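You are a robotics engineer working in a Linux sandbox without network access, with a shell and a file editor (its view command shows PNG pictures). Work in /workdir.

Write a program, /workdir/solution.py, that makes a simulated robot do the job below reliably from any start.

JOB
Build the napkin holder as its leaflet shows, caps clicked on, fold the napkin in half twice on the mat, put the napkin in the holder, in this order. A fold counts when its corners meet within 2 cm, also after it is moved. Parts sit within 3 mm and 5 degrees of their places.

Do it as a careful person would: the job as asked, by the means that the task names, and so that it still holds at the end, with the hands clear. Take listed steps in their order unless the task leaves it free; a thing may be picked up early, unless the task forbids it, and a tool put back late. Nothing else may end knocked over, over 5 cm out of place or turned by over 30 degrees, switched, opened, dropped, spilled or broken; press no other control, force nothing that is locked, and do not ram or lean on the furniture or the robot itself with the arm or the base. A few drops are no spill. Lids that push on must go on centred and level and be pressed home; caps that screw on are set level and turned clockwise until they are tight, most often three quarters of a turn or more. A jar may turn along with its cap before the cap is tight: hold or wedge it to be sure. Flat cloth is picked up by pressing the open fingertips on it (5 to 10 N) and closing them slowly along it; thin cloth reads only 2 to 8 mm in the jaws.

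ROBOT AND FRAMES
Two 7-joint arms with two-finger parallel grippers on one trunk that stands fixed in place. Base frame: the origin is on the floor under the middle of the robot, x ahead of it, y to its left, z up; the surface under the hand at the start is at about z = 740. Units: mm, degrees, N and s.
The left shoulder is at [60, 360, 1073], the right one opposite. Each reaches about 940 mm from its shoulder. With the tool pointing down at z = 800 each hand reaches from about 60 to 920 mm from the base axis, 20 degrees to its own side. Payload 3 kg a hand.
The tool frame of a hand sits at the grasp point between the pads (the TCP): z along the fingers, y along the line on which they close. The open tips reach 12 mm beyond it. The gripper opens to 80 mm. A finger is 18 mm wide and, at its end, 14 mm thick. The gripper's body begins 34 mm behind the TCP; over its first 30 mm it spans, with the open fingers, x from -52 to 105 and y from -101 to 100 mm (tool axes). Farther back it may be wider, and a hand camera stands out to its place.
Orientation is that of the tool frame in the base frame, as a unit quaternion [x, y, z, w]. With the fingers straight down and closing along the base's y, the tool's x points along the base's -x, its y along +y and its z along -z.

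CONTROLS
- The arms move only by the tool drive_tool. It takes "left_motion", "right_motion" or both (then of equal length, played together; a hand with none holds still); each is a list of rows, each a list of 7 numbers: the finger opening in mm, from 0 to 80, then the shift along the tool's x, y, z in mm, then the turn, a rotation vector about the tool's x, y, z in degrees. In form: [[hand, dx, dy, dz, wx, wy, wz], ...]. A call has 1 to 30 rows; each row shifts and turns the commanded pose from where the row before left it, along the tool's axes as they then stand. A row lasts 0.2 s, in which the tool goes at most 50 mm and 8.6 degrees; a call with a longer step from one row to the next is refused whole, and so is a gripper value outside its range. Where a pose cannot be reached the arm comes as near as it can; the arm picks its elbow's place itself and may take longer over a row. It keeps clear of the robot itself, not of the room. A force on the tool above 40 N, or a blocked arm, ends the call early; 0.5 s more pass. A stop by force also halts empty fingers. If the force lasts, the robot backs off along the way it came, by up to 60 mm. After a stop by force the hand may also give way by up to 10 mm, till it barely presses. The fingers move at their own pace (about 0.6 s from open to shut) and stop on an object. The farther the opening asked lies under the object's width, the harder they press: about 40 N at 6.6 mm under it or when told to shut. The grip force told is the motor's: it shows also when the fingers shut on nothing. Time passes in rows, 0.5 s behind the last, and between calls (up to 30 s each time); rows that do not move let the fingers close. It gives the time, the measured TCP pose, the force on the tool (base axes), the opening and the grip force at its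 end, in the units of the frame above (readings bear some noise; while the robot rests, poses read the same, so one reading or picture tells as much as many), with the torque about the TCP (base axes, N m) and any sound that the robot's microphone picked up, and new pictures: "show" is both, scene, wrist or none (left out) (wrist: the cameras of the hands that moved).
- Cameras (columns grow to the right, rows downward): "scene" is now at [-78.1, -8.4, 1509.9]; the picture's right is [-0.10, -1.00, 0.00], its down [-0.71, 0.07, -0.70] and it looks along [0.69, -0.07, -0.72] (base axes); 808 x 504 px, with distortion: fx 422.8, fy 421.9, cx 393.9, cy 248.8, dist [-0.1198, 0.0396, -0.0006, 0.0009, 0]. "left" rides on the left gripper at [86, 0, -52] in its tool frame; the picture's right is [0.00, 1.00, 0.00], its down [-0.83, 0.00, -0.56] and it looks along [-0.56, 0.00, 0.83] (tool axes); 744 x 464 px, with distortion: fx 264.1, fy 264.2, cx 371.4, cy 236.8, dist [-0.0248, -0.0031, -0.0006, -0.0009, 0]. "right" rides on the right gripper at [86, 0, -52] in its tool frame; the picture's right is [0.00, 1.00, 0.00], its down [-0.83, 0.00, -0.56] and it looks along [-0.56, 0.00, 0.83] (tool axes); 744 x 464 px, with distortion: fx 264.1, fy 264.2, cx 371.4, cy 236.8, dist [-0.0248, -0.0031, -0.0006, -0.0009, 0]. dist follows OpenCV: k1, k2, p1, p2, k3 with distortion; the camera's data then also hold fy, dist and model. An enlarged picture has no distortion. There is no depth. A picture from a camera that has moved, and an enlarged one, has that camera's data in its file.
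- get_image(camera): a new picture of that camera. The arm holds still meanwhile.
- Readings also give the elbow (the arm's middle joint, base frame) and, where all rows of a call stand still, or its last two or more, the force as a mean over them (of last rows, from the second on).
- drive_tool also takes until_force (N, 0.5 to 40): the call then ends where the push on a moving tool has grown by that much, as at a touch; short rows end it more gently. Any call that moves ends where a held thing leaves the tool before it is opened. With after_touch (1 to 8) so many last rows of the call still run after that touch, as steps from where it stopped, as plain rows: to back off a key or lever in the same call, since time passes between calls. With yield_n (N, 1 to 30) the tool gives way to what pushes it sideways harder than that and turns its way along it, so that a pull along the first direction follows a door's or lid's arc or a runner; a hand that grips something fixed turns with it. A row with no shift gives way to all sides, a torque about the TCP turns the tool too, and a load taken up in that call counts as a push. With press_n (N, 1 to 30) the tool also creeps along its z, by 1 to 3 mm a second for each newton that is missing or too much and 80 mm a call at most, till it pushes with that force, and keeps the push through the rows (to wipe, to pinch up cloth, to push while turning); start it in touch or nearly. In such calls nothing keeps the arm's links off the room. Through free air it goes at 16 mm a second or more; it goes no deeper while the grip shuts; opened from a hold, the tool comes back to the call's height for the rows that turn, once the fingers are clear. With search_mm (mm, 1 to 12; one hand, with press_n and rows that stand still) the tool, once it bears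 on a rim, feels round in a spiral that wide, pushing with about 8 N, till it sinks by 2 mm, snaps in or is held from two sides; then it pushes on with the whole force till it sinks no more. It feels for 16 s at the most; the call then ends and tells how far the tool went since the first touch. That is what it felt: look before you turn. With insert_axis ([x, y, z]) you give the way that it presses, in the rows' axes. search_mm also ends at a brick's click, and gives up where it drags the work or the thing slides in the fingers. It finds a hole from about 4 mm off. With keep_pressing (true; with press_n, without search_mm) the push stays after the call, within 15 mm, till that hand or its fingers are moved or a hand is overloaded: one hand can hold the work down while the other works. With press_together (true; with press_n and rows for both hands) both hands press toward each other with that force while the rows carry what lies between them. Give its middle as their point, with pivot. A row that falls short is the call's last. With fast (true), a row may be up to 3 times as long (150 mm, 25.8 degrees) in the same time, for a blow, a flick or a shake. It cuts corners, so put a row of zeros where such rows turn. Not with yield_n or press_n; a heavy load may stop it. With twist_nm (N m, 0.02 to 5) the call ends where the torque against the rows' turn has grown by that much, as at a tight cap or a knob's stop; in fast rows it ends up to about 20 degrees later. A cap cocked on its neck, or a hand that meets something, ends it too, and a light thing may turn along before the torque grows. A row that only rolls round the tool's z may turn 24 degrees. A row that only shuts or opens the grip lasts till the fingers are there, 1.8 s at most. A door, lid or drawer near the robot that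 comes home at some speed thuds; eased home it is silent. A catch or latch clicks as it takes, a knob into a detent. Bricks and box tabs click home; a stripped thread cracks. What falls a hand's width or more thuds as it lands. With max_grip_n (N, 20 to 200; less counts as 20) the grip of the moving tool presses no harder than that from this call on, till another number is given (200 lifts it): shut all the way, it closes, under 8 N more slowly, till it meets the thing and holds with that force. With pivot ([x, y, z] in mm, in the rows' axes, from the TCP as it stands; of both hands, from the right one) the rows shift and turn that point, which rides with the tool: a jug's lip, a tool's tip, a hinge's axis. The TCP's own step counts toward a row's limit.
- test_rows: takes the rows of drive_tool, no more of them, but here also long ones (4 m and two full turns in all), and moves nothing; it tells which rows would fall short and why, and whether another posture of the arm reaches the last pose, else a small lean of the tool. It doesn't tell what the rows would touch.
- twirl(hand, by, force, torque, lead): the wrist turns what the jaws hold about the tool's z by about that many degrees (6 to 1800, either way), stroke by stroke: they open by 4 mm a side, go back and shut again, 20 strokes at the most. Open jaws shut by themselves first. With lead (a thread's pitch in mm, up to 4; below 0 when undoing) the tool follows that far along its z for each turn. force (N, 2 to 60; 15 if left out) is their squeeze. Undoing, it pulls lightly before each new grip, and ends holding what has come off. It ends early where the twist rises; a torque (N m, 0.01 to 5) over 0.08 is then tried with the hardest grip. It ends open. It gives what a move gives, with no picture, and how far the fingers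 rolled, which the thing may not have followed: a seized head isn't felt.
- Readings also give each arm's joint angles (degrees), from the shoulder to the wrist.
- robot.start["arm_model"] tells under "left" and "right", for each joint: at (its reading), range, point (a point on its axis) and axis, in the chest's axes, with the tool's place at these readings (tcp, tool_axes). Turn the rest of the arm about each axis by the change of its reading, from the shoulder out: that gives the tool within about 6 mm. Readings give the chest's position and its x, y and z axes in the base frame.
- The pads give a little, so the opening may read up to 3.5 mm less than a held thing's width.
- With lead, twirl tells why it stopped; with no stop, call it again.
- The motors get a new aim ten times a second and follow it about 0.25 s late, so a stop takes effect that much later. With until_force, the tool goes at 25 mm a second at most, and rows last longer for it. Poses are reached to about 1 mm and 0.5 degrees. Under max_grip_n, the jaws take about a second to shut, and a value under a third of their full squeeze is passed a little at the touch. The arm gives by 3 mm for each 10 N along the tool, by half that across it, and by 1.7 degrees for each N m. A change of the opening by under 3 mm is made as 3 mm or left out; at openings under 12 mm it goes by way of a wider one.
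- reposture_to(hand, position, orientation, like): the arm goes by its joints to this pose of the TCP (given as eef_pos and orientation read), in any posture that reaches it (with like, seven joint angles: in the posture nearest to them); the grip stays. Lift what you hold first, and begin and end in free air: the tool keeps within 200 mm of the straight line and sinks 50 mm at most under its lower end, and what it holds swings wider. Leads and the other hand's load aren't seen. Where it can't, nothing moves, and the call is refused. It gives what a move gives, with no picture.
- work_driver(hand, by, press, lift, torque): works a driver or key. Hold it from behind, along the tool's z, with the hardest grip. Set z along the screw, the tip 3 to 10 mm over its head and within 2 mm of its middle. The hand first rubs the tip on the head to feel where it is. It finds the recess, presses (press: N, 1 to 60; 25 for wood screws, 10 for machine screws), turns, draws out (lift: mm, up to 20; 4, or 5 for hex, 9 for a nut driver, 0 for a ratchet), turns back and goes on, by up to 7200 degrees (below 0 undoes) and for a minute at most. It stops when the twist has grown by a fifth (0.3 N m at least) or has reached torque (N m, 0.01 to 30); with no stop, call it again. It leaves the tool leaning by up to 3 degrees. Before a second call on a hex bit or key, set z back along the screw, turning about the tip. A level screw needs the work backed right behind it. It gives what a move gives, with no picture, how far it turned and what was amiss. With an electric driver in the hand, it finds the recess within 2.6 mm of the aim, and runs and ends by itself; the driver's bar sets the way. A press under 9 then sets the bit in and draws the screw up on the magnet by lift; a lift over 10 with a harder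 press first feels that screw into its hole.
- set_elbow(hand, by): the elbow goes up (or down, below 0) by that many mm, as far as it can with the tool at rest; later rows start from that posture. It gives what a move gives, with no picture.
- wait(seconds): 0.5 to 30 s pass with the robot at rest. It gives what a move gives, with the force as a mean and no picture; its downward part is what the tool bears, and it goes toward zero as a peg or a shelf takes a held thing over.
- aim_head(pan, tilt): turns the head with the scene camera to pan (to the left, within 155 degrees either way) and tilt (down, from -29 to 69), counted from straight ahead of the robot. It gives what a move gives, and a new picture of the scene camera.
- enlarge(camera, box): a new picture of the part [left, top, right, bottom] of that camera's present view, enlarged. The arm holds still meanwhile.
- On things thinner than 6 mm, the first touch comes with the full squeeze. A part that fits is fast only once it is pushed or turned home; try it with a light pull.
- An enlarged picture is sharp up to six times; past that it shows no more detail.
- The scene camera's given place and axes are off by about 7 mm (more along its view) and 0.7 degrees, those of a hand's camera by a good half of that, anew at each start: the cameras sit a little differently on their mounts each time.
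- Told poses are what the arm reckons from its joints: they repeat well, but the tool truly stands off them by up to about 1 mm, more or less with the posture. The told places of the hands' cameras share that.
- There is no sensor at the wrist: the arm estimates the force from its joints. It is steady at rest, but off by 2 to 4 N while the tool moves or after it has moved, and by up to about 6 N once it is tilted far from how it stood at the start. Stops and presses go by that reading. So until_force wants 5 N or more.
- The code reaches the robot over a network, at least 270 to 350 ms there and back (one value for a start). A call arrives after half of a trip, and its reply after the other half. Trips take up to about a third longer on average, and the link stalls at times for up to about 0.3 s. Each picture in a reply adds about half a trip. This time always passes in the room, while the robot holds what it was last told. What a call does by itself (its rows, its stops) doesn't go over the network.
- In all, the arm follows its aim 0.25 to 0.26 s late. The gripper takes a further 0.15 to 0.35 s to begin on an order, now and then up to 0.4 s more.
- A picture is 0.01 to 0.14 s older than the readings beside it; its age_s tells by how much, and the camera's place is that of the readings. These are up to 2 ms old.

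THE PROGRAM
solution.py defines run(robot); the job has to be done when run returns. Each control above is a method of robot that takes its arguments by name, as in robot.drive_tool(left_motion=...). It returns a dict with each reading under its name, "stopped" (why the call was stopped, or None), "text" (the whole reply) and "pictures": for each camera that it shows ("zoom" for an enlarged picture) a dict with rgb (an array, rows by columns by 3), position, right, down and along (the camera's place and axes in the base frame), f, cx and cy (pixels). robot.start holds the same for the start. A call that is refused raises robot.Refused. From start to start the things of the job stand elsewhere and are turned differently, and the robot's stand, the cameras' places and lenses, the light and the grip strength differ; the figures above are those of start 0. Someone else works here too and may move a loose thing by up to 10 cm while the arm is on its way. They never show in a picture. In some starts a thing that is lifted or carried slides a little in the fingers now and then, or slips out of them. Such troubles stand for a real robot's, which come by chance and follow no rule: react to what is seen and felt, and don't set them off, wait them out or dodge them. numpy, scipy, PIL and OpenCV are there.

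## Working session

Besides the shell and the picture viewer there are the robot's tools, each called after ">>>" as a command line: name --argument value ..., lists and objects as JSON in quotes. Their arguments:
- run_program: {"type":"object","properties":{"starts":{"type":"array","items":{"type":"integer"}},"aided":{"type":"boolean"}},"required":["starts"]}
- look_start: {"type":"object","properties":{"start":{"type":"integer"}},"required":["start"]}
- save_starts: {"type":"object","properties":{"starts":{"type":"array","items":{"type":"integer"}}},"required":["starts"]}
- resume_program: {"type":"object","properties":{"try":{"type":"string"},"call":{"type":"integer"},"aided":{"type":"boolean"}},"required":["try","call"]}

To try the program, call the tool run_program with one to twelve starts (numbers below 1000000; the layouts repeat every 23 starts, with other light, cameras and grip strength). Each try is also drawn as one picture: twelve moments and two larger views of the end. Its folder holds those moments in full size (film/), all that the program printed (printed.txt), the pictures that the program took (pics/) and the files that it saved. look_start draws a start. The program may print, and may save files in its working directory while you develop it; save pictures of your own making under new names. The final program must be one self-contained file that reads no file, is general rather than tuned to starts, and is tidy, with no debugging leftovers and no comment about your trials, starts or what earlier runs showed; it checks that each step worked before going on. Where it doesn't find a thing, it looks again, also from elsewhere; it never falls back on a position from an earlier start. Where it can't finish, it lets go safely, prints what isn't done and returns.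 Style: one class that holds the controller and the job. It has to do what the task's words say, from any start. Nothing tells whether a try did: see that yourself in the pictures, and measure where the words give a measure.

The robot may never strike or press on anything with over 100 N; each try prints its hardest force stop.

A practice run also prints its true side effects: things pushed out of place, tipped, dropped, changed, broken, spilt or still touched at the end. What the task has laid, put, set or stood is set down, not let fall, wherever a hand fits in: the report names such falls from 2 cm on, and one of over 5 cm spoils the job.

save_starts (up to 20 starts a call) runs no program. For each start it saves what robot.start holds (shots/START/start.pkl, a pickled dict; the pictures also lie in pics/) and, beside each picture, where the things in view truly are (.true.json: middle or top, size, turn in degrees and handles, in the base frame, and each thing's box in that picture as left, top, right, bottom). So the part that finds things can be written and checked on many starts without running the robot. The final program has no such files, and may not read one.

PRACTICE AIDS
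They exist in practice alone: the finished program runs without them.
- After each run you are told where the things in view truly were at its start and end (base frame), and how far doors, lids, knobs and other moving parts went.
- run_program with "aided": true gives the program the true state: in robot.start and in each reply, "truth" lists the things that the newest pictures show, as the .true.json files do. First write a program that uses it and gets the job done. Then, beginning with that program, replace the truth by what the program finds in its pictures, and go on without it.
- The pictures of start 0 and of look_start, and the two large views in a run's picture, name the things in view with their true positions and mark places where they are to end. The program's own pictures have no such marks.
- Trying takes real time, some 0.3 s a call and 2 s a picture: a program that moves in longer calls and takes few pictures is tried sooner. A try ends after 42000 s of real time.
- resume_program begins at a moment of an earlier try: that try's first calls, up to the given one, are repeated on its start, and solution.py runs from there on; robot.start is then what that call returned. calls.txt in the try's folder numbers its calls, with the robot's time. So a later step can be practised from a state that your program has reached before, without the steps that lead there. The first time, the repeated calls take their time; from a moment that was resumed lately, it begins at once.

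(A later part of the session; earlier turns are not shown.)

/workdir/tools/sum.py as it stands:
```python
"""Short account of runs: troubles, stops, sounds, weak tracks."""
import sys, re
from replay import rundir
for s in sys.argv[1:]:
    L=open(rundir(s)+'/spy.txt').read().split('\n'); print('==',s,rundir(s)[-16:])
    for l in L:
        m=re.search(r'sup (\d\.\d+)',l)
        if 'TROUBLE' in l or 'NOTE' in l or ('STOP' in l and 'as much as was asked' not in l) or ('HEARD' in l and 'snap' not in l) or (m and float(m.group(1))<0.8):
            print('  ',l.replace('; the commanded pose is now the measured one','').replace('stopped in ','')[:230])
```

>>> run_program --starts '[63,64,65,66,67,68,69,70,71,72]' --aided true

```text
start 63: the program ran to its end; ended at 180 s after 91 calls; force stops 0; side effects: none; picture: runs/025_start63/film.png
truly, at the start (base frame, mm): holder middle [563.0, -138.0, 768.0], turned -103.0 degrees; snowflake panel middle [566.0, -339.0, 764.0], turned 1.0 degrees; lettered panel middle [566.0, -375.0, 764.0], turned 1.0 degrees; snowflake panel middle [567.0, -411.0, 764.0], turned 1.0 degrees; lettered panel middle [567.0, -447.0, 764.0], turned 1.0 degrees; snow cap middle [796.0, -26.0, 750.0], turned -103.0 degrees; snow cap middle [748.0, -106.0, 750.0], turned 128.0 degrees; snow cap middle [752.0, -239.0, 750.0], turned -106.0 degrees; snow cap middle [717.0, -315.0, 750.0], turned -76.0 degrees; napkin middle [715.0, 262.0, 741.0], its own corners [[525.0, 403.0, 741.0], [572.0, 73.0, 741.0], [905.0, 128.0, 741.0], [858.0, 443.0, 741.0]], 98% lying open; mat top [710.0, 210.0, 740.0], turned 90.0 degrees; holder top [563.0, -138.0, 748.0], turned 77.0 degrees; panel rest middle [567.0, -393.0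, 748.0], turned -89.0 degrees; long snowflake arm middle [585.0, -522.0, 746.0], turned -3.0 degrees; long snowflake arm middle [585.0, -588.0, 746.0], turned 1.0 degrees
truly, at the end (base frame, mm): holder middle [561.0, -139.0, 768.0], turned -103.0 degrees; snowflake panel middle [565.0, -339.0, 764.0], turned 1.0 degrees; lettered panel middle [486.0, -188.0, 751.0], turned 69.0 degrees; snowflake panel middle [567.0, -411.0, 764.0], turned 1.0 degrees; lettered panel middle [453.0, -114.0, 768.0], turned 77.0 degrees; snow cap middle [796.0, -26.0, 750.0], turned -103.0 degrees; snow cap middle [748.0, -106.0, 750.0], turned 128.0 degrees; snow cap middle [752.0, -239.0, 750.0], turned -106.0 degrees; snow cap middle [717.0, -315.0, 750.0], turned -76.0 degrees; napkin middle [715.0, 262.0, 741.0], its own corners [[525.0, 403.0, 741.0], [572.0, 73.0, 741.0], [905.0, 128.0, 741.0], [858.0, 443.0, 741.0]], 98% lying open; mat top [710.0, 210.0, 740.0], turned 90.0 degrees; holder top [561.0, -139.0, 748.0], turned 77.0 degrees; star ornament pack middle [550.0, 710.0, 778.0], turned -90.0 degrees; long snowflake arm middle [585.0, -588.0, 746.0], turned 1.0 degrees; long snowflake arm middle [585.0, -654.0, 746.0], turned -2.0 degrees; long snowflake arm middle [585.0, -522.0, 746.0], turned -3.0 degrees
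a move was stopped: stopped in row 13 (right hand): the held thing left the tool; the commanded pose is now the measured one
no blue panel is found
no blue panel is found
Not finished: no blue panel is found
calls 91 time 180

start 64: the program ran to its end; ended at 412 s after 199 calls; force stops 0; side effects: none; picture: runs/025_start64/film.png
truly, at the start (base frame, mm): holder middle [610.0, -100.0, 768.0], turned -88.0 degrees; snowflake panel middle [564.0, -292.0, 764.0], turned 3.0 degrees; lettered panel middle [566.0, -328.0, 764.0], turned 3.0 degrees; snowflake panel middle [568.0, -364.0, 764.0], turned 3.0 degrees; lettered panel middle [570.0, -400.0, 764.0], turned 3.0 degrees; snow cap middle [768.0, -99.0, 750.0], turned -75.0 degrees; snow cap middle [806.0, -148.0, 750.0], turned -164.0 degrees; snow cap middle [722.0, -349.0, 750.0], turned -90.0 degrees; snow cap middle [786.0, -252.0, 750.0], turned -52.0 degrees; napkin middle [680.0, 281.0, 741.0], its own corners [[533.0, 466.0, 741.0], [493.0, 135.0, 741.0], [828.0, 101.0, 741.0], [865.0, 418.0, 741.0]], 98% lying open; mat top [710.0, 260.0, 740.0], turned 90.0 degrees; holder top [610.0, -100.0, 748.0], turned 92.0 degrees; panel rest middle [567.0, -346.0, 748.0], turned -87.0 degrees; long snowflake arm middle [585.0, -472.0, 746.0], turned -3.0 degrees; long snowflake arm middle [585.0, -538.0, 746.0], turned 1.0 degrees; long snowflake arm middle [735.0, -472.0, 746.0], turned 3.0 degrees
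truly, at the end (base frame, mm): holder middle [612.0, -103.0, 768.0], turned -88.0 degrees; snowflake panel middle [607.0, 7.0, 768.0], turned 2.0 degrees; lettered panel middle [502.0, -108.0, 768.0], turned 92.0 degrees; snowflake panel middle [616.0, -214.0, 768.0], turned 2.0 degrees; lettered panel middle [722.0, -99.0, 768.0], turned 92.0 degrees; snow cap middle [726.0, -209.0, 798.0], turned -60.0 degrees; snow cap middle [717.0, 11.0, 798.0], turned 153.0 degrees; snow cap middle [506.0, -218.0, 799.0], turned -74.0 degrees; snow cap middle [497.0, 2.0, 798.0], turned -7.0 degrees; napkin middle [680.0, 281.0, 741.0], its own corners [[533.0, 466.0, 741.0], [493.0, 135.0, 741.0], [828.0, 101.0, 741.0], [865.0, 418.0, 741.0]], 98% lying open; mat top [710.0, 260.0, 740.0], turned 90.0 degrees; holder top [612.0, -103.0, 748.0], turned 92.0 degrees; star ornament pack middle [550.0, 760.0, 778.0], turned -90.0 degrees; long snowflake arm middle [585.0, -604.0, 746.0], turned -2.0 degrees; long snowflake arm middle [585.0, -538.0, 746.0], turned 1.0 degrees; long snowflake arm middle [585.0, -670.0, 746.0], turned 3.0 degrees
calls 199 time 412

start 65: the program ran to its end; ended at 482 s after 242 calls; force stops 0; side effects: none; picture: runs/025_start65/film.png
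truly, at the start (base frame, mm): holder middle [596.0, -92.0, 768.0], turned -87.0 degrees; snowflake panel middle [583.0, -257.0, 764.0], turned 0.0 degrees; lettered panel middle [583.0, -293.0, 764.0], turned 0.0 degrees; snowflake panel middle [583.0, -329.0, 764.0], turned 0.0 degrees; lettered panel middle [583.0, -365.0, 764.0], turned 0.0 degrees; snow cap middle [809.0, 44.0, 750.0], turned -147.0 degrees; snow cap middle [781.0, -103.0, 750.0], turned -62.0 degrees; snow cap middle [737.0, -302.0, 750.0], turned 151.0 degrees; snow cap middle [791.0, -216.0, 750.0], turned 111.0 degrees; napkin middle [683.0, 305.0, 741.0], its own corners [[492.0, 444.0, 741.0], [542.0, 115.0, 741.0], [873.0, 171.0, 741.0], [825.0, 487.0, 741.0]], 98% lying open; mat top [710.0, 260.0, 740.0], turned 90.0 degrees; holder top [596.0, -92.0, 748.0], turned 93.0 degrees; panel rest middle [583.0, -311.0, 748.0], turned -90.0 degrees; long snowflake arm middle [585.0, -472.0, 746.0], turned -3.0 degrees; long snowflake arm middle [585.0, -538.0, 746.0], turned 1.0 degrees; long snowflake arm middle [735.0, -472.0, 746.0], turned 3.0 degrees
truly, at the end (base frame, mm): holder middle [591.0, -97.0, 768.0], turned -87.0 degrees; snowflake panel middle [585.0, 13.0, 768.0], turned 3.0 degrees; lettered panel middle [701.0, -90.0, 768.0], turned 93.0 degrees; snowflake panel middle [598.0, -207.0, 768.0], turned 3.0 degrees; lettered panel middle [481.0, -103.0, 768.0], turned 93.0 degrees; snow cap middle [593.0, -97.0, 758.0], turned -159.0 degrees; snow cap middle [488.0, -213.0, 798.0], turned 132.0 degrees; snow cap middle [475.0, 7.0, 798.0], turned -149.0 degrees; snow cap middle [707.0, -200.0, 799.0], turned 97.0 degrees; napkin middle [683.0, 305.0, 741.0], its own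 corners [[492.0, 444.0, 741.0], [542.0, 115.0, 741.0], [873.0, 171.0, 741.0], [825.0, 487.0, 741.0]], 98% lying open; mat top [710.0, 260.0, 740.0], turned 90.0 degrees; holder top [591.0, -97.0, 748.0], turned 93.0 degrees; star ornament pack middle [550.0, 760.0, 778.0], turned -90.0 degrees; long snowflake arm middle [585.0, -604.0, 746.0], turned -2.0 degrees; long snowflake arm middle [585.0, -538.0, 746.0], turned 1.0 degrees; long snowflake arm middle [585.0, -670.0, 746.0], turned 3.0 degrees
the cap doesn't go over its peg
no cap can be brought to a post
the cap isn't where it was
Not finished: the cap isn't where it was
calls 242 time 482

start 66: the program ran to its end; ended at 530 s after 285 calls; force stops 0; side effects: none; picture: runs/025_start66/film.png
truly, at the start (base frame, mm): holder middle [583.0, -13.0, 768.0], turned -89.0 degrees; snowflake panel middle [632.0, -189.0, 764.0], turned -1.0 degrees; lettered panel middle [632.0, -225.0, 764.0], turned -1.0 degrees; snowflake panel middle [631.0, -261.0, 764.0], turned -1.0 degrees; lettered panel middle [631.0, -297.0, 764.0], turned -1.0 degrees; snow cap middle [798.0, -160.0, 750.0], turned -34.0 degrees; snow cap middle [748.0, 88.0, 750.0], turned -34.0 degrees; snow cap middle [804.0, -2.0, 750.0], turned -66.0 degrees; snow cap middle [756.0, -130.0, 750.0], turned -89.0 degrees; napkin middle [740.0, 377.0, 741.0], its own corners [[532.0, 490.0, 741.0], [624.0, 170.0, 741.0], [946.0, 269.0, 741.0], [857.0, 575.0, 741.0]], 98% lying open; mat top [710.0, 360.0, 740.0], turned 90.0 degrees; holder top [583.0, -13.0, 748.0], turned 91.0 degrees; panel rest middle [632.0, -243.0, 748.0], turned -91.0 degrees; long snowflake arm middle [585.0, -372.0, 746.0], turned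 -3.0 degrees; long snowflake arm middle [735.0, -372.0, 746.0], turned 3.0 degrees; long snowflake arm middle [585.0, -438.0, 746.0], turned 1.0 degrees
truly, at the end (base frame, mm): holder middle [581.0, -18.0, 768.0], turned -88.0 degrees; snowflake panel middle [586.0, -128.0, 768.0], turned 2.0 degrees; lettered panel middle [692.0, -14.0, 768.0], turned 92.0 degrees; snowflake panel middle [577.0, 92.0, 768.0], turned 2.0 degrees; lettered panel middle [471.0, -23.0, 768.0], turned 92.0 degrees; snow cap middle [687.0, 96.0, 798.0], turned -19.0 degrees; snow cap middle [467.0, 87.0, 798.0], turned -78.0 degrees; snow cap middle [582.0, -17.0, 758.0], turned 131.0 degrees; snow cap middle [696.0, -123.0, 799.0], turned -90.0 degrees; napkin middle [740.0, 377.0, 741.0], its own corners [[532.0, 490.0, 741.0], [624.0, 170.0, 741.0], [946.0, 269.0, 741.0], [857.0, 575.0, 741.0]], 98% lying open; mat top [710.0, 360.0, 740.0], turned 90.0 degrees; holder top [581.0, -18.0, 748.0], turned 92.0 degrees; long snowflake arm middle [585.0, -570.0, 746.0], turned 3.0 degrees; long snowflake arm middle [585.0, -504.0, 746.0], turned -2.0 degrees; long snowflake arm middle [585.0, -438.0, 746.0], turned 1.0 degrees; star ornament pack middle [550.0, 860.0, 778.0], turned -90.0 degrees
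the cap doesn't click on
the part can't be lined up with the holder
the cap isn't where it was
Not finished: the cap isn't where it was
calls 285 time 530

start 67: the program ran to its end; ended at 178 s after 93 calls; force stops 0; side effects: none; picture: runs/025_start67/film.png
truly, at the start (base frame, mm): holder middle [543.0, -66.0, 768.0], turned 1.0 degrees; snowflake panel middle [558.0, -259.0, 764.0], turned 3.0 degrees; lettered panel middle [560.0, -295.0, 764.0], turned 3.0 degrees; snowflake panel middle [561.0, -331.0, 764.0], turned 3.0 degrees; lettered panel middle [563.0, -367.0, 764.0], turned 3.0 degrees; snow cap middle [708.0, -292.0, 750.0], turned -33.0 degrees; snow cap middle [763.0, -139.0, 750.0], turned 83.0 degrees; snow cap middle [693.0, -234.0, 750.0], turned -83.0 degrees; snow cap middle [739.0, -215.0, 750.0], turned 70.0 degrees; napkin middle [691.0, 334.0, 741.0], its own corners [[564.0, 533.0, 741.0], [490.0, 208.0, 741.0], [820.0, 140.0, 741.0], [889.0, 451.0, 741.0]], 98% lying open; mat top [710.0, 260.0, 740.0], turned 90.0 degrees; holder top [543.0, -66.0, 748.0], turned -179.0 degrees; panel rest middle [560.0, -313.0, 748.0], turned -87.0 degrees; long snowflake arm middle [585.0, -472.0, 746.0], turned -3.0 degrees; long snowflake arm middle [735.0, -472.0, 746.0], turned 3.0 degrees; long snowflake arm middle [585.0, -538.0, 746.0], turned 1.0 degrees
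truly, at the end (base frame, mm): holder middle [541.0, -67.0, 768.0], turned 1.0 degrees; snowflake panel middle [558.0, -260.0, 764.0], turned 3.0 degrees; lettered panel middle [552.0, -184.0, 789.0], turned 2.0 degrees; snowflake panel middle [561.0, -332.0, 764.0], turned 3.0 degrees; lettered panel middle [542.0, -177.0, 768.0], turned 1.0 degrees; snow cap middle [708.0, -292.0, 750.0], turned -33.0 degrees; snow cap middle [763.0, -139.0, 750.0], turned 83.0 degrees; snow cap middle [693.0, -234.0, 750.0], turned -83.0 degrees; snow cap middle [739.0, -215.0, 750.0], turned 70.0 degrees; napkin middle [691.0, 334.0, 741.0], its own corners [[564.0, 533.0, 741.0], [490.0, 208.0, 741.0], [820.0, 140.0, 741.0], [889.0, 451.0, 741.0]], 98% lying open; mat top [710.0, 260.0, 740.0], turned 90.0 degrees; holder top [541.0, -67.0, 748.0], turned -179.0 degrees; star ornament pack middle [550.0, 760.0, 778.0], turned -90.0 degrees; long snowflake arm middle [585.0, -604.0, 746.0], turned -2.0 degrees; long snowflake arm middle [585.0, -538.0, 746.0], turned 1.0 degrees; long snowflake arm middle [585.0, -670.0, 746.0], turned 3.0 degrees
a move was stopped: stopped in row 7 (right hand): the held thing left the tool; the commanded pose is now the measured one
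no blue panel is found
no blue panel is found
Not finished: no blue panel is found
calls 93 time 178

start 68: the program ran to its end; ended at 387 s after 203 calls; force stops 0; side effects: none; picture: runs/025_start68/film.png
truly, at the start (base frame, mm): holder middle [552.0, 14.0, 768.0], turned -90.0 degrees; snowflake panel middle [624.0, -185.0, 764.0], turned 7.0 degrees; lettered panel middle [628.0, -221.0, 764.0], turned 7.0 degrees; snowflake panel middle [632.0, -257.0, 764.0], turned 7.0 degrees; lettered panel middle [637.0, -292.0, 764.0], turned 7.0 degrees; snow cap middle [754.0, 8.0, 750.0], turned -136.0 degrees; snow cap middle [736.0, -58.0, 750.0], turned 61.0 degrees; snow cap middle [788.0, -141.0, 750.0], turned -112.0 degrees; snow cap middle [807.0, -232.0, 750.0], turned 27.0 degrees; napkin middle [719.0, 405.0, 741.0], its own corners [[491.0, 471.0, 741.0], [652.0, 180.0, 741.0], [943.0, 346.0, 741.0], [791.0, 623.0, 741.0]], 98% lying open; mat top [710.0, 360.0, 740.0], turned 90.0 degrees; holder top [552.0, 14.0, 748.0], turned 90.0 degrees; panel rest middle [630.0, -239.0, 748.0], turned -83.0 degrees; long snowflake arm middle [585.0, -372.0, 746.0], turned -3.0 degrees; long snowflake arm middle [585.0, -438.0, 746.0], turned 1.0 degrees; long snowflake arm middle [735.0, -372.0, 746.0], turned 3.0 degrees
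truly, at the end (base frame, mm): holder middle [552.0, 14.0, 768.0], turned -90.0 degrees; snowflake panel middle [552.0, 124.0, 768.0], turned 0.0 degrees; lettered panel middle [442.0, 14.0, 768.0], turned 90.0 degrees; snowflake panel middle [552.0, -96.0, 768.0], turned 0.0 degrees; lettered panel middle [662.0, 13.0, 768.0], turned 90.0 degrees; snow cap middle [662.0, 123.0, 799.0], turned 29.0 degrees; snow cap middle [442.0, 124.0, 798.0], turned 124.0 degrees; snow cap middle [662.0, -97.0, 798.0], turned -97.0 degrees; snow cap middle [442.0, -96.0, 798.0], turned 57.0 degrees; napkin middle [719.0, 405.0, 741.0], its own corners [[491.0, 471.0, 741.0], [652.0, 180.0, 741.0], [943.0, 346.0, 741.0], [791.0, 623.0, 741.0]], 98% lying open; mat top [710.0, 360.0, 740.0], turned 90.0 degrees; holder top [552.0, 14.0, 748.0], turned 90.0 degrees; long snowflake arm middle [585.0, -570.0, 746.0], turned 3.0 degrees; long snowflake arm middle [585.0, -504.0, 746.0], turned -2.0 degrees; long snowflake arm middle [585.0, -438.0, 746.0], turned 1.0 degrees; star ornament pack middle [550.0, 860.0, 778.0], turned -90.0 degrees
calls 203 time 387

start 69: the program ran to its end; ended at 400 s after 224 calls; force stops 0; side effects: none; picture: runs/025_start69/film.png
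truly, at the start (base frame, mm): holder middle [559.0, -224.0, 768.0], turned -90.0 degrees; snowflake panel middle [542.0, -397.0, 764.0], turned -5.0 degrees; lettered panel middle [539.0, -433.0, 764.0], turned -5.0 degrees; snowflake panel middle [536.0, -469.0, 764.0], turned -5.0 degrees; lettered panel middle [533.0, -505.0, 764.0], turned -5.0 degrees; snow cap middle [799.0, -343.0, 750.0], turned -120.0 degrees; snow cap middle [808.0, -161.0, 750.0], turned -72.0 degrees; snow cap middle [744.0, -294.0, 750.0], turned -70.0 degrees; snow cap middle [723.0, -126.0, 750.0], turned 54.0 degrees; napkin middle [725.0, 180.0, 741.0], its own corners [[540.0, 328.0, 741.0], [576.0, -4.0, 741.0], [910.0, 40.0, 741.0], [874.0, 356.0, 741.0]], 98% lying open; mat top [710.0, 110.0, 740.0], turned 90.0 degrees; holder top [559.0, -224.0, 748.0], turned 90.0 degrees; panel rest middle [537.0, -451.0, 748.0], turned -95.0 degrees; long snowflake arm middle [585.0, -622.0, 746.0], turned -3.0 degrees
truly, at the end (base frame, mm): holder middle [556.0, -229.0, 768.0], turned -89.0 degrees; snowflake panel middle [558.0, -339.0, 768.0], turned 1.0 degrees; lettered panel middle [446.0, -231.0, 768.0], turned 91.0 degrees; snowflake panel middle [553.0, -118.0, 768.0], turned 1.0 degrees; lettered panel middle [666.0, -227.0, 768.0], turned 91.0 degrees; snow cap middle [448.0, -341.0, 798.0], turned -120.0 degrees; snow cap middle [663.0, -116.0, 798.0], turned -69.0 degrees; snow cap middle [668.0, -336.0, 798.0], turned -70.0 degrees; snow cap middle [443.0, -121.0, 798.0], turned 69.0 degrees; napkin middle [725.0, 180.0, 741.0], its own corners [[540.0, 328.0, 741.0], [576.0, -4.0, 741.0], [910.0, 40.0, 741.0], [874.0, 356.0, 741.0]], 98% lying open; mat top [710.0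, 110.0, 740.0], turned 90.0 degrees; holder top [556.0, -229.0, 748.0], turned 91.0 degrees; star ornament pack middle [550.0, 610.0, 778.0], turned -90.0 degrees; long snowflake arm middle [585.0, -622.0, 746.0], turned -3.0 degrees; panel rest middle [538.0, -448.0, 748.0], turned -96.0 degrees; long snowflake arm middle [585.0, -688.0, 746.0], turned 1.0 degrees
calls 224 time 400

start 70: the program ran to its end; ended at 350 s after 183 calls; force stops 0; side effects: none; picture: runs/025_start70/film.png
truly, at the start (base frame, mm): holder middle [623.0, 5.0, 768.0], turned -85.0 degrees; snowflake panel middle [591.0, -191.0, 764.0], turned -7.0 degrees; lettered panel middle [587.0, -227.0, 764.0], turned -7.0 degrees; snowflake panel middle [582.0, -263.0, 764.0], turned -7.0 degrees; lettered panel middle [578.0, -299.0, 764.0], turned -7.0 degrees; snow cap middle [791.0, -140.0, 750.0], turned -171.0 degrees; snow cap middle [801.0, 12.0, 750.0], turned -178.0 degrees; snow cap middle [788.0, -36.0, 750.0], turned -100.0 degrees; snow cap middle [792.0, -245.0, 750.0], turned 100.0 degrees; napkin middle [692.0, 365.0, 741.0], its own corners [[490.0, 489.0, 741.0], [567.0, 164.0, 741.0], [893.0, 248.0, 741.0], [818.0, 558.0, 741.0]], 98% lying open; mat top [710.0, 360.0, 740.0], turned 90.0 degrees; holder top [623.0, 5.0, 748.0], turned 95.0 degrees; panel rest middle [584.0, -245.0, 748.0], turned -97.0 degrees; long snowflake arm middle [585.0, -372.0, 746.0], turned -3.0 degrees; long snowflake arm middle [585.0, -438.0, 746.0], turned 1.0 degrees; long snowflake arm middle [735.0, -372.0, 746.0], turned 3.0 degrees
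truly, at the end (base frame, mm): holder middle [621.0, -1.0, 768.0], turned -84.0 degrees; snowflake panel middle [610.0, 109.0, 768.0], turned 6.0 degrees; lettered panel middle [731.0, 10.0, 768.0], turned 96.0 degrees; snowflake panel middle [633.0, -110.0, 768.0], turned 6.0 degrees; lettered panel middle [512.0, -12.0, 768.0], turned 96.0 degrees; snow cap middle [501.0, 98.0, 799.0], turned -125.0 degrees; snow cap middle [720.0, 120.0, 798.0], turned -162.0 degrees; snow cap middle [742.0, -99.0, 798.0], turned -100.0 degrees; snow cap middle [523.0, -121.0, 798.0], turned 115.0 degrees; napkin middle [692.0, 365.0, 741.0], its own corners [[490.0, 489.0, 741.0], [567.0, 164.0, 741.0], [893.0, 248.0, 741.0], [818.0, 558.0, 741.0]], 98% lying open; mat top [710.0, 360.0, 740.0], turned 90.0 degrees; holder top [621.0, -1.0, 748.0], turned 96.0 degrees; long snowflake arm middle [585.0, -570.0, 746.0], turned 3.0 degrees; long snowflake arm middle [585.0, -504.0, 746.0], turned -2.0 degrees; long snowflake arm middle [585.0, -438.0, 746.0], turned 1.0 degrees; star ornament pack middle [550.0, 860.0, 778.0], turned -90.0 degrees
calls 183 time 350

start 71: the program ran to its end; ended at 357 s after 178 calls; force stops 0; side effects: none; picture: runs/025_start71/film.png
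truly, at the start (base frame, mm): holder middle [652.0, -169.0, 768.0], turned -93.0 degrees; snowflake panel middle [558.0, -382.0, 764.0], turned 32.0 degrees; lettered panel middle [577.0, -412.0, 764.0], turned 32.0 degrees; snowflake panel middle [596.0, -442.0, 764.0], turned 32.0 degrees; lettered panel middle [616.0, -473.0, 764.0], turned 32.0 degrees; snow cap middle [818.0, -60.0, 750.0], turned 67.0 degrees; snow cap middle [816.0, -185.0, 750.0], turned -79.0 degrees; snow cap middle [755.0, -360.0, 750.0], turned 159.0 degrees; snow cap middle [797.0, -477.0, 750.0], turned 21.0 degrees; napkin middle [695.0, 201.0, 741.0], its own corners [[529.0, 369.0, 741.0], [525.0, 36.0, 741.0], [861.0, 38.0, 741.0], [864.0, 357.0, 741.0]], 98% lying open; mat top [710.0, 160.0, 740.0], turned 90.0 degrees; holder top [652.0, -169.0, 748.0], turned 87.0 degrees; panel rest middle [587.0, -427.0, 748.0], turned -58.0 degrees; long snowflake arm middle [585.0, -572.0, 746.0], turned -3.0 degrees; long snowflake arm middle [585.0, -638.0, 746.0], turned 1.0 degrees
truly, at the end (base frame, mm): holder middle [651.0, -175.0, 768.0], turned -93.0 degrees; snowflake panel middle [646.0, -285.0, 768.0], turned -3.0 degrees; lettered panel middle [541.0, -170.0, 768.0], turned 87.0 degrees; snowflake panel middle [656.0, -65.0, 768.0], turned -3.0 degrees; lettered panel middle [761.0, -180.0, 768.0], turned 87.0 degrees; snow cap middle [818.0, -60.0, 750.0], turned 67.0 degrees; snow cap middle [756.0, -290.0, 798.0], turned -77.0 degrees; snow cap middle [536.0, -280.0, 799.0], turned -141.0 degrees; snow cap middle [546.0, -61.0, 799.0], turned 66.0 degrees; napkin middle [695.0, 201.0, 741.0], its own corners [[529.0, 369.0, 741.0], [525.0, 36.0, 741.0], [861.0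, 38.0, 741.0], [864.0, 357.0, 741.0]], 98% lying open; mat top [710.0, 160.0, 740.0], turned 90.0 degrees; holder top [651.0, -175.0, 748.0], turned 87.0 degrees; star ornament pack middle [550.0, 660.0, 778.0], turned -90.0 degrees; long snowflake arm middle [585.0, -572.0, 746.0], turned -3.0 degrees; long snowflake arm middle [585.0, -638.0, 746.0], turned 1.0 degrees; long snowflake arm middle [585.0, -704.0, 746.0], turned -2.0 degrees
the cap doesn't click on
the cap doesn't click on
no cap can be brought to a post
Not finished: no cap can be brought to a post
calls 178 time 357

start 72: the program ran to its end; ended at 430 s after 218 calls; force stops 0; side effects: none; picture: runs/025_start72/film.png
truly, at the start (base frame, mm): holder middle [586.0, 24.0, 768.0], turned -92.0 degrees; snowflake panel middle [652.0, -188.0, 764.0], turned -30.0 degrees; lettered panel middle [634.0, -219.0, 764.0], turned -30.0 degrees; snowflake panel middle [616.0, -251.0, 764.0], turned -30.0 degrees; lettered panel middle [598.0, -282.0, 764.0], turned -30.0 degrees; snow cap middle [816.0, 124.0, 750.0], turned 83.0 degrees; snow cap middle [769.0, 57.0, 750.0], turned -125.0 degrees; snow cap middle [773.0, -55.0, 750.0], turned 3.0 degrees; snow cap middle [790.0, -114.0, 750.0], turned 80.0 degrees; napkin middle [710.0, 360.0, 741.0], its own corners [[525.0, 508.0, 741.0], [560.0, 177.0, 741.0], [894.0, 219.0, 741.0], [860.0, 536.0, 741.0]], 98% lying open; mat top [710.0, 360.0, 740.0], turned 90.0 degrees; holder top [586.0, 24.0, 748.0], turned 88.0 degrees; panel rest middle [625.0, -235.0, 748.0], turned -120.0 degrees; long snowflake arm middle [585.0, -372.0, 746.0], turned -3.0 degrees; long snowflake arm middle [735.0, -372.0, 746.0], turned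 3.0 degrees; napkin holder leaflet middle [944.0, -65.0, 873.0], turned -90.0 degrees
truly, at the end (base frame, mm): holder middle [581.0, 16.0, 768.0], turned -92.0 degrees; snowflake panel middle [584.0, 127.0, 768.0], turned -2.0 degrees; lettered panel middle [690.0, 13.0, 768.0], turned 88.0 degrees; snowflake panel middle [578.0, -94.0, 768.0], turned -2.0 degrees; lettered panel middle [470.0, 20.0, 768.0], turned 88.0 degrees; snow cap middle [816.0, 124.0, 750.0], turned 83.0 degrees; snow cap middle [580.0, 16.0, 758.0], turned 43.0 degrees; snow cap middle [467.0, -90.0, 798.0], turned -147.0 degrees; snow cap middle [687.0, -97.0, 798.0], turned 78.0 degrees; napkin middle [710.0, 360.0, 741.0], its own corners [[525.0, 508.0, 741.0], [560.0, 177.0, 741.0], [894.0, 219.0, 741.0], [860.0, 536.0, 741.0]], 98% lying open; mat top [710.0, 360.0, 740.0], turned 90.0 degrees; holder top [581.0, 16.0, 748.0], turned 88.0 degrees; long snowflake arm middle [585.0, -570.0, 746.0], turned 3.0 degrees; long snowflake arm middle [585.0, -504.0, 746.0], turned -2.0 degrees; long snowflake arm middle [585.0, -438.0, 746.0], turned 1.0 degrees; star ornament pack middle [550.0, 860.0, 778.0], turned -90.0 degrees
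the cap doesn't go over its peg
the cap isn't where it was
the cap isn't where it was
Not finished: the cap isn't where it was
calls 218 time 430
```

```bash
cd /workdir/tools; python events.py 61 63 64 65 66 67 68 69 70 71 72 | cut -c1-200; python sum.py 65 66 71 72 | cut -c1-130 | awk '/^==/{n=0} n++<14'
```

```text
61 55 pick rise DROP at [ 603.4 -216.8  840.3] 1.6s after grip ('snowflake panel', [620.0, -215.0, 764.0], 1.0, 8, [744.0, 784.0]) None
61 141 fit_cap press_home SLIDE snow cap [-0.3 -0.1 -2.3] tilt 0 0 lean 13 z 803.2
63 23 line_up travel DROP at [ 461.6 -169.7  900.9] 5.1s after grip ('lettered panel', [488.0, -187.0, 751.0], 69.0, 90, [748.0, 754.0]) thud
64 86 fit_panel slot_in SLIDE snowflake panel [-0.8  0.3 -2.4] tilt 5 12 lean 2 z 795.5
64 91 regrip_panel set_down SLIDE snowflake panel [ 2.  -0.6  2.7] tilt 10 0 lean 1 z 778.9
67 42 line_up travel DROP at [ 532.  -135.8  900.5] 3.8s after grip ('lettered panel', [552.0, -184.0, 789.0], 2.0, 17, [748.0, 830.0]) None
== 65 runs/025_start65
   #76    track track_holder sup 0.72 step [-1.75  2.14 -0.32  0.04  0.05  0.21]
   #81    track track_holder sup 0.72 step [-0.15  0.28 -0.21  0.03  0.03  0.01]
   #212    track track_holder sup 0.78 step [ 0.64  0.21 -0.4   0.09 -0.   -0.41]
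   #215    TROUBLE the cap doesn't go over its peg
   #233    TROUBLE no cap can be brought to a post
   #241    TROUBLE the cap isn't where it was
== 66 runs/025_start66
   #77    track track_holder sup 0.72 step [-0.11  0.14 -0.22 -0.11  0.03 -0.12]
   #165    TROUBLE the cap doesn't click on
   #178    track track_holder sup 0.78 step [ 2.02  2.07 -0.29  0.04  0.07 -1.03]
   #182    track track_holder sup 0.75 step [-0.08 -0.18 -0.31  0.04  0.06  0.05]
   #184    track track_holder sup 0.66 step [ 1.79  2.13 -0.09  0.01  0.04 -1.03]
   #189    track track_holder sup 0.78 step [-0.55 -0.19 -0.26  0.02  0.05  0.12]
   #191    track track_holder sup 0.71 step [ 1.86  1.39 -0.16  0.    0.05 -0.91]
   #196    track track_holder sup 0.77 step [ 0.62  0.63 -0.37  0.05  0.06 -0.25]
   #198    track track_holder sup 0.77 step [-3.64 -4.28 -0.19  0.04  0.05  1.96]
   #211    track track_holder sup 0.33 step [ 1.25 -3.5   0.03 -0.    0.    0.43]
   #231    track track_holder sup 0.74 step [ 0.92 -1.53 -0.13  0.08  0.06  0.23]
   #233    track track_holder sup 0.62 step [ 0.49  0.3  -0.14 -0.03  0.04  0.05]
   #238    track track_holder sup 0.73 step [-0.21 -0.43 -0.09  0.07  0.04 -0.1 ]
== 71 runs/025_start71
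   #78    track track_holder sup 0.66 step [-0.1   0.07 -0.04  0.02  0.   -0.02]
   #85    track track_holder sup 0.68 step [ 0.39  0.17  0.09 -0.03 -0.02  0.04]
   #92    track track_holder sup 0.74 step [-0.03 -0.04 -0.   -0.01  0.   -0.03]
   #110    track track_holder sup 0.73 step [ 0.44 -0.37 -0.32 -0.07  0.08  0.13]
   #125    TROUBLE the cap doesn't click on
   #138    track track_holder sup 0.75 step [ 0.57  0.27  0.27  0.08 -0.06 -0.01]
   #152    TROUBLE the cap doesn't click on
   #177    TROUBLE no cap can be brought to a post
== 72 runs/025_start72
   #112    track track_holder sup 0.73 step [-0.43 -1.66 -0.24  0.06  0.05  0.56]
   #197    TROUBLE the cap doesn't go over its peg
   #210    TROUBLE the cap isn't where it was
   #217    TROUBLE the cap isn't where it was
```

```bash
cd /workdir && ls src dev tools runs && wc -l src/*.py && cat src/00_head.py src/10_geo.py src/20_cam.py
```

```text
dev:
cloth.py
e1.py
e10.py
e11.py
e12.py
e13.py
e2.py
e3.py
e4.py
e5.py
e6.py
e7.py
e8.py
e9.py
lib.py
m1.py
m2.py
spy.py

runs:
003_start3
004_start0
005_start19
006_start12
007_start12
008_start12
009_start12
010_start12
011_start12
012_start12
013_start12
014_start11
015_start21
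016_start46
016_start47
016_start48
016_start49
016_start50
016_start51
016_start52
016_start53
016_start54
016_start55
016_start56
016_start57
017_start58
018_start58
019_start58
020_start58
021_start58
022_start59
022_start60
022_start61
022_start62
023_start60
024_start60
025_start63
025_start64
025_start65
025_start66
025_start67
025_start68
025_start69
025_start70
025_start71
025_start72

src:
00_head.py
10_geo.py
20_cam.py
25_models.py
27_find.py
28_arm.py
30_job.py
32_build.py
39_run.py

tools:
cam.py
caps.py
colors.py
data.py
events.py
grid.py
hist.py
lay.py
mounts.pkl
replay.py
sheet.py
sum.py
t1.py
t10.py
t11.py
t12.py
t13.py
t2.py
t3.py
t4.py
t5.py
t6.py
t7.py
t8.py
t9.py
vis.py
   25 src/00_head.py
  121 src/10_geo.py
   91 src/20_cam.py
  232 src/25_models.py
  110 src/27_find.py
   75 src/28_arm.py
  320 src/30_job.py
  198 src/32_build.py
   12 src/39_run.py
 1184 total
"""Builds the napkin holder, folds the napkin twice on the mat and lays it in the holder."""
import itertools

import cv2
import numpy as np
from scipy import ndimage
from scipy.spatial.transform import Rotation

HANDS = ('left', 'right')
SIDE = {'left': 1, 'right': -1}
DOWN = np.diag([-1.0, 1.0, -1.0])
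TABLE = 740.0

# The kit, in mm. Heights count from the underside of each part.
BASE_HALF, FLOOR, POST_AT, POST_HALF, POST_TOP, PEG_TOP = 123.0, 8.0, 110.1, 12.0, 48.0, 56.0
PANEL_HALF, PANEL_THICK, PANEL_HIGH, RACK_FLOOR = 103.0, 6.0, 39.0, 4.0
CAP_RADIUS, CAP_SIDE, CAP_HIGH = 10.8, 11.0, 20.0

# Colours as (log R/B, log G*G/(R*B)), once the camera's cast is taken out.
COLOURS = {'table': (-0.09, 0.31), 'wood': (0.61, 0.17), 'mat': (0.60, -0.08),
           'blue': (-0.27, 0.13), 'white': (0.05, 0.01), 'check': (-0.18, -0.09)}

# The arms: limits of reach and wrist turn, and heights of the TCP.
MOST_STRETCH, MOST_TWIST = 705.0, 146.0
TRAVEL, HOVER = 900.0, 835.0


# ---------------------------------------------------------------- geometry

def vec(*values):
    return np.array(values, float)


def at(point, z):
    """The place above or below a point at height z."""
    return vec(point[0], point[1], z)


def norm(v):
    return np.linalg.norm(v, axis=-1)


def unit(v):
    return v / np.maximum(norm(v), 1e-9)[..., None]


def heading(degrees):
    """The level unit vector that points at this angle."""
    return vec(np.cos(np.radians(degrees)), np.sin(np.radians(degrees)), 0)


def bearing(v):
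    return np.degrees(np.arctan2(v[1], v[0]))


def wrap(degrees, period=360):
    return (degrees + period / 2) % period - period / 2


def turn(rotvec):
    return Rotation.from_rotvec(np.radians(rotvec)).as_matrix()


def rotvec_of(axes):
    return np.degrees(Rotation.from_matrix(axes).as_rotvec())


def spin(degrees):
    c, s, _ = heading(degrees)
    return np.array([[c, -s, 0], [s, c, 0], [0, 0, 1]])


def frame(origin, axes=np.eye(3)):
    """A 4 x 4 pose."""
    pose = np.eye(4)
    pose[:3, :3], pose[:3, 3] = axes, origin
    return pose


def inverse(pose):
    return frame(-pose[:3, :3].T @ pose[:3, 3], pose[:3, :3].T)


def apply(pose, points):
    return np.asarray(points, float) @ pose[:3, :3].T + pose[:3, 3]


def nudged(pose, step):
    """The pose, shifted by step[:3] and turned by step[3:] in its own axes."""
    return pose @ frame(step[:3], turn(step[3:]))


def yaw_of(pose):
    return bearing(pose[:, 0])


def tool(point, yaw, lean=0.0, toward=0.0):
    """A tool pose with the fingers down. At yaw 0 the camera is on the robot's side;
    the fingers lean by `lean` degrees toward the bearing `toward`."""
    return frame(point, turn(lean * heading(toward - 90)) @ spin(yaw) @ DOWN)


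def yaw_and_lean(pose):
    """Splits a tool pose's orientation into its yaw and the rotation vector of its lean."""
    axis = np.cross([0, 0, -1], pose[:3, 2])
    lean = unit(axis) * np.degrees(np.arctan2(norm(axis), -pose[2, 2]))
    return yaw_of(turn(-lean) @ pose[:3, :3] @ DOWN), lean


def shifted(pose, shift):
    return frame(pose[:3, 3] + shift, pose[:3, :3])


def raised(pose, z):
    return frame(at(pose[:3, 3], z), pose[:3, :3])


def box(pose, x, y, z):
    """A box that spans these intervals in the given frame: its middle's pose and half sizes."""
    spans = np.array([x, y, z], float)
    return pose @ frame(spans.mean(1)), np.abs(spans[:, 1] - spans[:, 0]) / 2


def moved_boxes(pose, boxes):
    return [(pose @ middle, half) for middle, half in boxes]


def distance_to_boxes(boxes, points):
    """Signed distance from each point to the nearest box."""
    nearest = np.full(len(points), np.inf)
    for middle, half in boxes:
        excess = np.abs((points - middle[:3, 3]) @ middle[:3, :3]) - half
        nearest = np.minimum(nearest, norm(np.maximum(excess, 0)) + np.minimum(excess.max(1), 0))
    return nearest


def hidden(boxes, eye, points):
    """Whether a box stands between the eye and each point."""
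    blocked = np.zeros(len(points), bool)
    for middle, half in boxes:
        start = (eye - middle[:3, 3]) @ middle[:3, :3]
        ray = (points - eye) @ middle[:3, :3] + 1e-9
        one, other = (-half - start) / ray, (half - start) / ray
        enter, leave = np.minimum(one, other).max(1), np.maximum(one, other).min(1)
        blocked |= (enter < leave) & (enter < 1) & (leave > 0)
    return blocked


# ---------------------------------------------------------------- pictures

def camera_pose(picture):
    axes = np.c_[picture['right'], picture['down'], picture['along']]
    return frame(picture['position'], Rotation.from_matrix(axes).as_matrix())


def project(view, points, camera=None):
    """Pixels of base-frame points; points outside the lens's field get pixels far off."""
    local = apply(inverse(view['camera'] if camera is None else camera), points)
    depth = np.maximum(local[..., 2], 1e-3)
    x, y = local[..., 0] / depth, local[..., 1] / depth
    r2 = np.minimum(x * x + y * y, 4.0)
    k1, k2, p1, p2, k3 = view.get('dist', np.zeros(5))
    radial = 1 + r2 * (k1 + r2 * (k2 + r2 * k3))
    u = x * radial + 2 * p1 * x * y + p2 * (r2 + 2 * x * x)
    v = y * radial + 2 * p2 * x * y + p1 * (r2 + 2 * y * y)
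    pixels = np.stack([view['f'] * u + view['cx'], view.get('fy', view['f']) * v + view['cy']], -1) - 0.5
    return np.where(r2[..., None] < 4.0, pixels, -1e4)


def inside(view, pixels, margin=0):
    height, width = view['rgb'].shape[:2]
    return ((pixels >= margin) & (pixels <= vec(width - 1, height - 1) - margin)).all(-1)


def sample(image, pixels):
    """Bilinear samples of an image at a two-dimensional array of pixels."""
    return cv2.remap(image, pixels.astype(np.float32), None, cv2.INTER_LINEAR, borderMode=cv2.BORDER_REPLICATE)


def tints(rgb):
    """Per pixel: log R/B, log G*G/(R*B) and the log of the brightness."""
    red, green, blue = cv2.split(np.log(cv2.GaussianBlur(rgb.astype(np.float32), (0, 0), 0.7) + 4))
    return cv2.merge([red - blue, 2 * green - red - blue, (red + green + blue) / 3])


def colour_cast(tint, cast):
    """Improves a guess of the camera's colour cast by the table's colour, if enough of it shows."""
    colours = tint[::4, ::4, :2].reshape(-1, 2) - COLOURS['table']
    for radius in (0.25, 0.12, 0.08):
        table = norm((colours - cast) * (1, 1.6)) < radius
        if table.mean() < 0.08:
            break
        cast = np.median(colours[table], axis=0)
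    return cast


def has_colour(tint, *names):
    """Where the nearest of the known colours is one of these."""
    distances = np.stack([norm(tint[..., :2] - np.float32(c)) for c in COLOURS.values()], -1)
    return np.isin(distances.argmin(-1), [list(COLOURS).index(name) for name in names])


def plan(view, z, middle, half, step):
    """The view as seen from straight above, for things at height z:
    the places of its cells, their tints, and which of them the camera sees."""
    xs, ys = (np.arange(m - h, m + h, step) for m, h in zip(middle, np.broadcast_to(half, 2)))
    places = np.stack(np.broadcast_arrays(xs[:, None], ys[None], z), -1)
    pixels = project(view, places)
    seen = inside(view, pixels, 2) & (sample(view['covered'], pixels) < 0.5)
    return places, sample(view['tint'], pixels), seen


def masked(view, boxes):
    """The view without the part of the picture that these boxes fill."""
    mask = view['covered'].copy()
    grid = np.array(list(itertools.product(np.linspace(-1, 1, 9), repeat=3)))
    for middle, half in boxes:
        pixels = project(view, apply(middle, grid * half))
        pixels = pixels[pixels[:, 0] > -1e4]
        if len(pixels):
            cv2.fillConvexPoly(mask, cv2.convexHull(pixels.astype(np.int32)), 1)
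    return dict(view, covered=mask)


def peaks(score, least, apart):
    """Indices of the local maxima above a threshold, best first."""
    found = np.argwhere((score == ndimage.maximum_filter(score, 5)) & (score > least))
    kept = []
    for index in sorted(map(tuple, found), key=lambda i: -score[i]):
        if all(norm(np.subtract(index, other)) > apart for other in kept):
            kept.append(index)
    return kept


def distinct(poses, apart):
    """The poses without those that lie close to an earlier one."""
    return [pose for k, pose in enumerate(poses) if all(norm(pose[:2, 3] - other[:2, 3]) > apart for other in poses[:k])]
```

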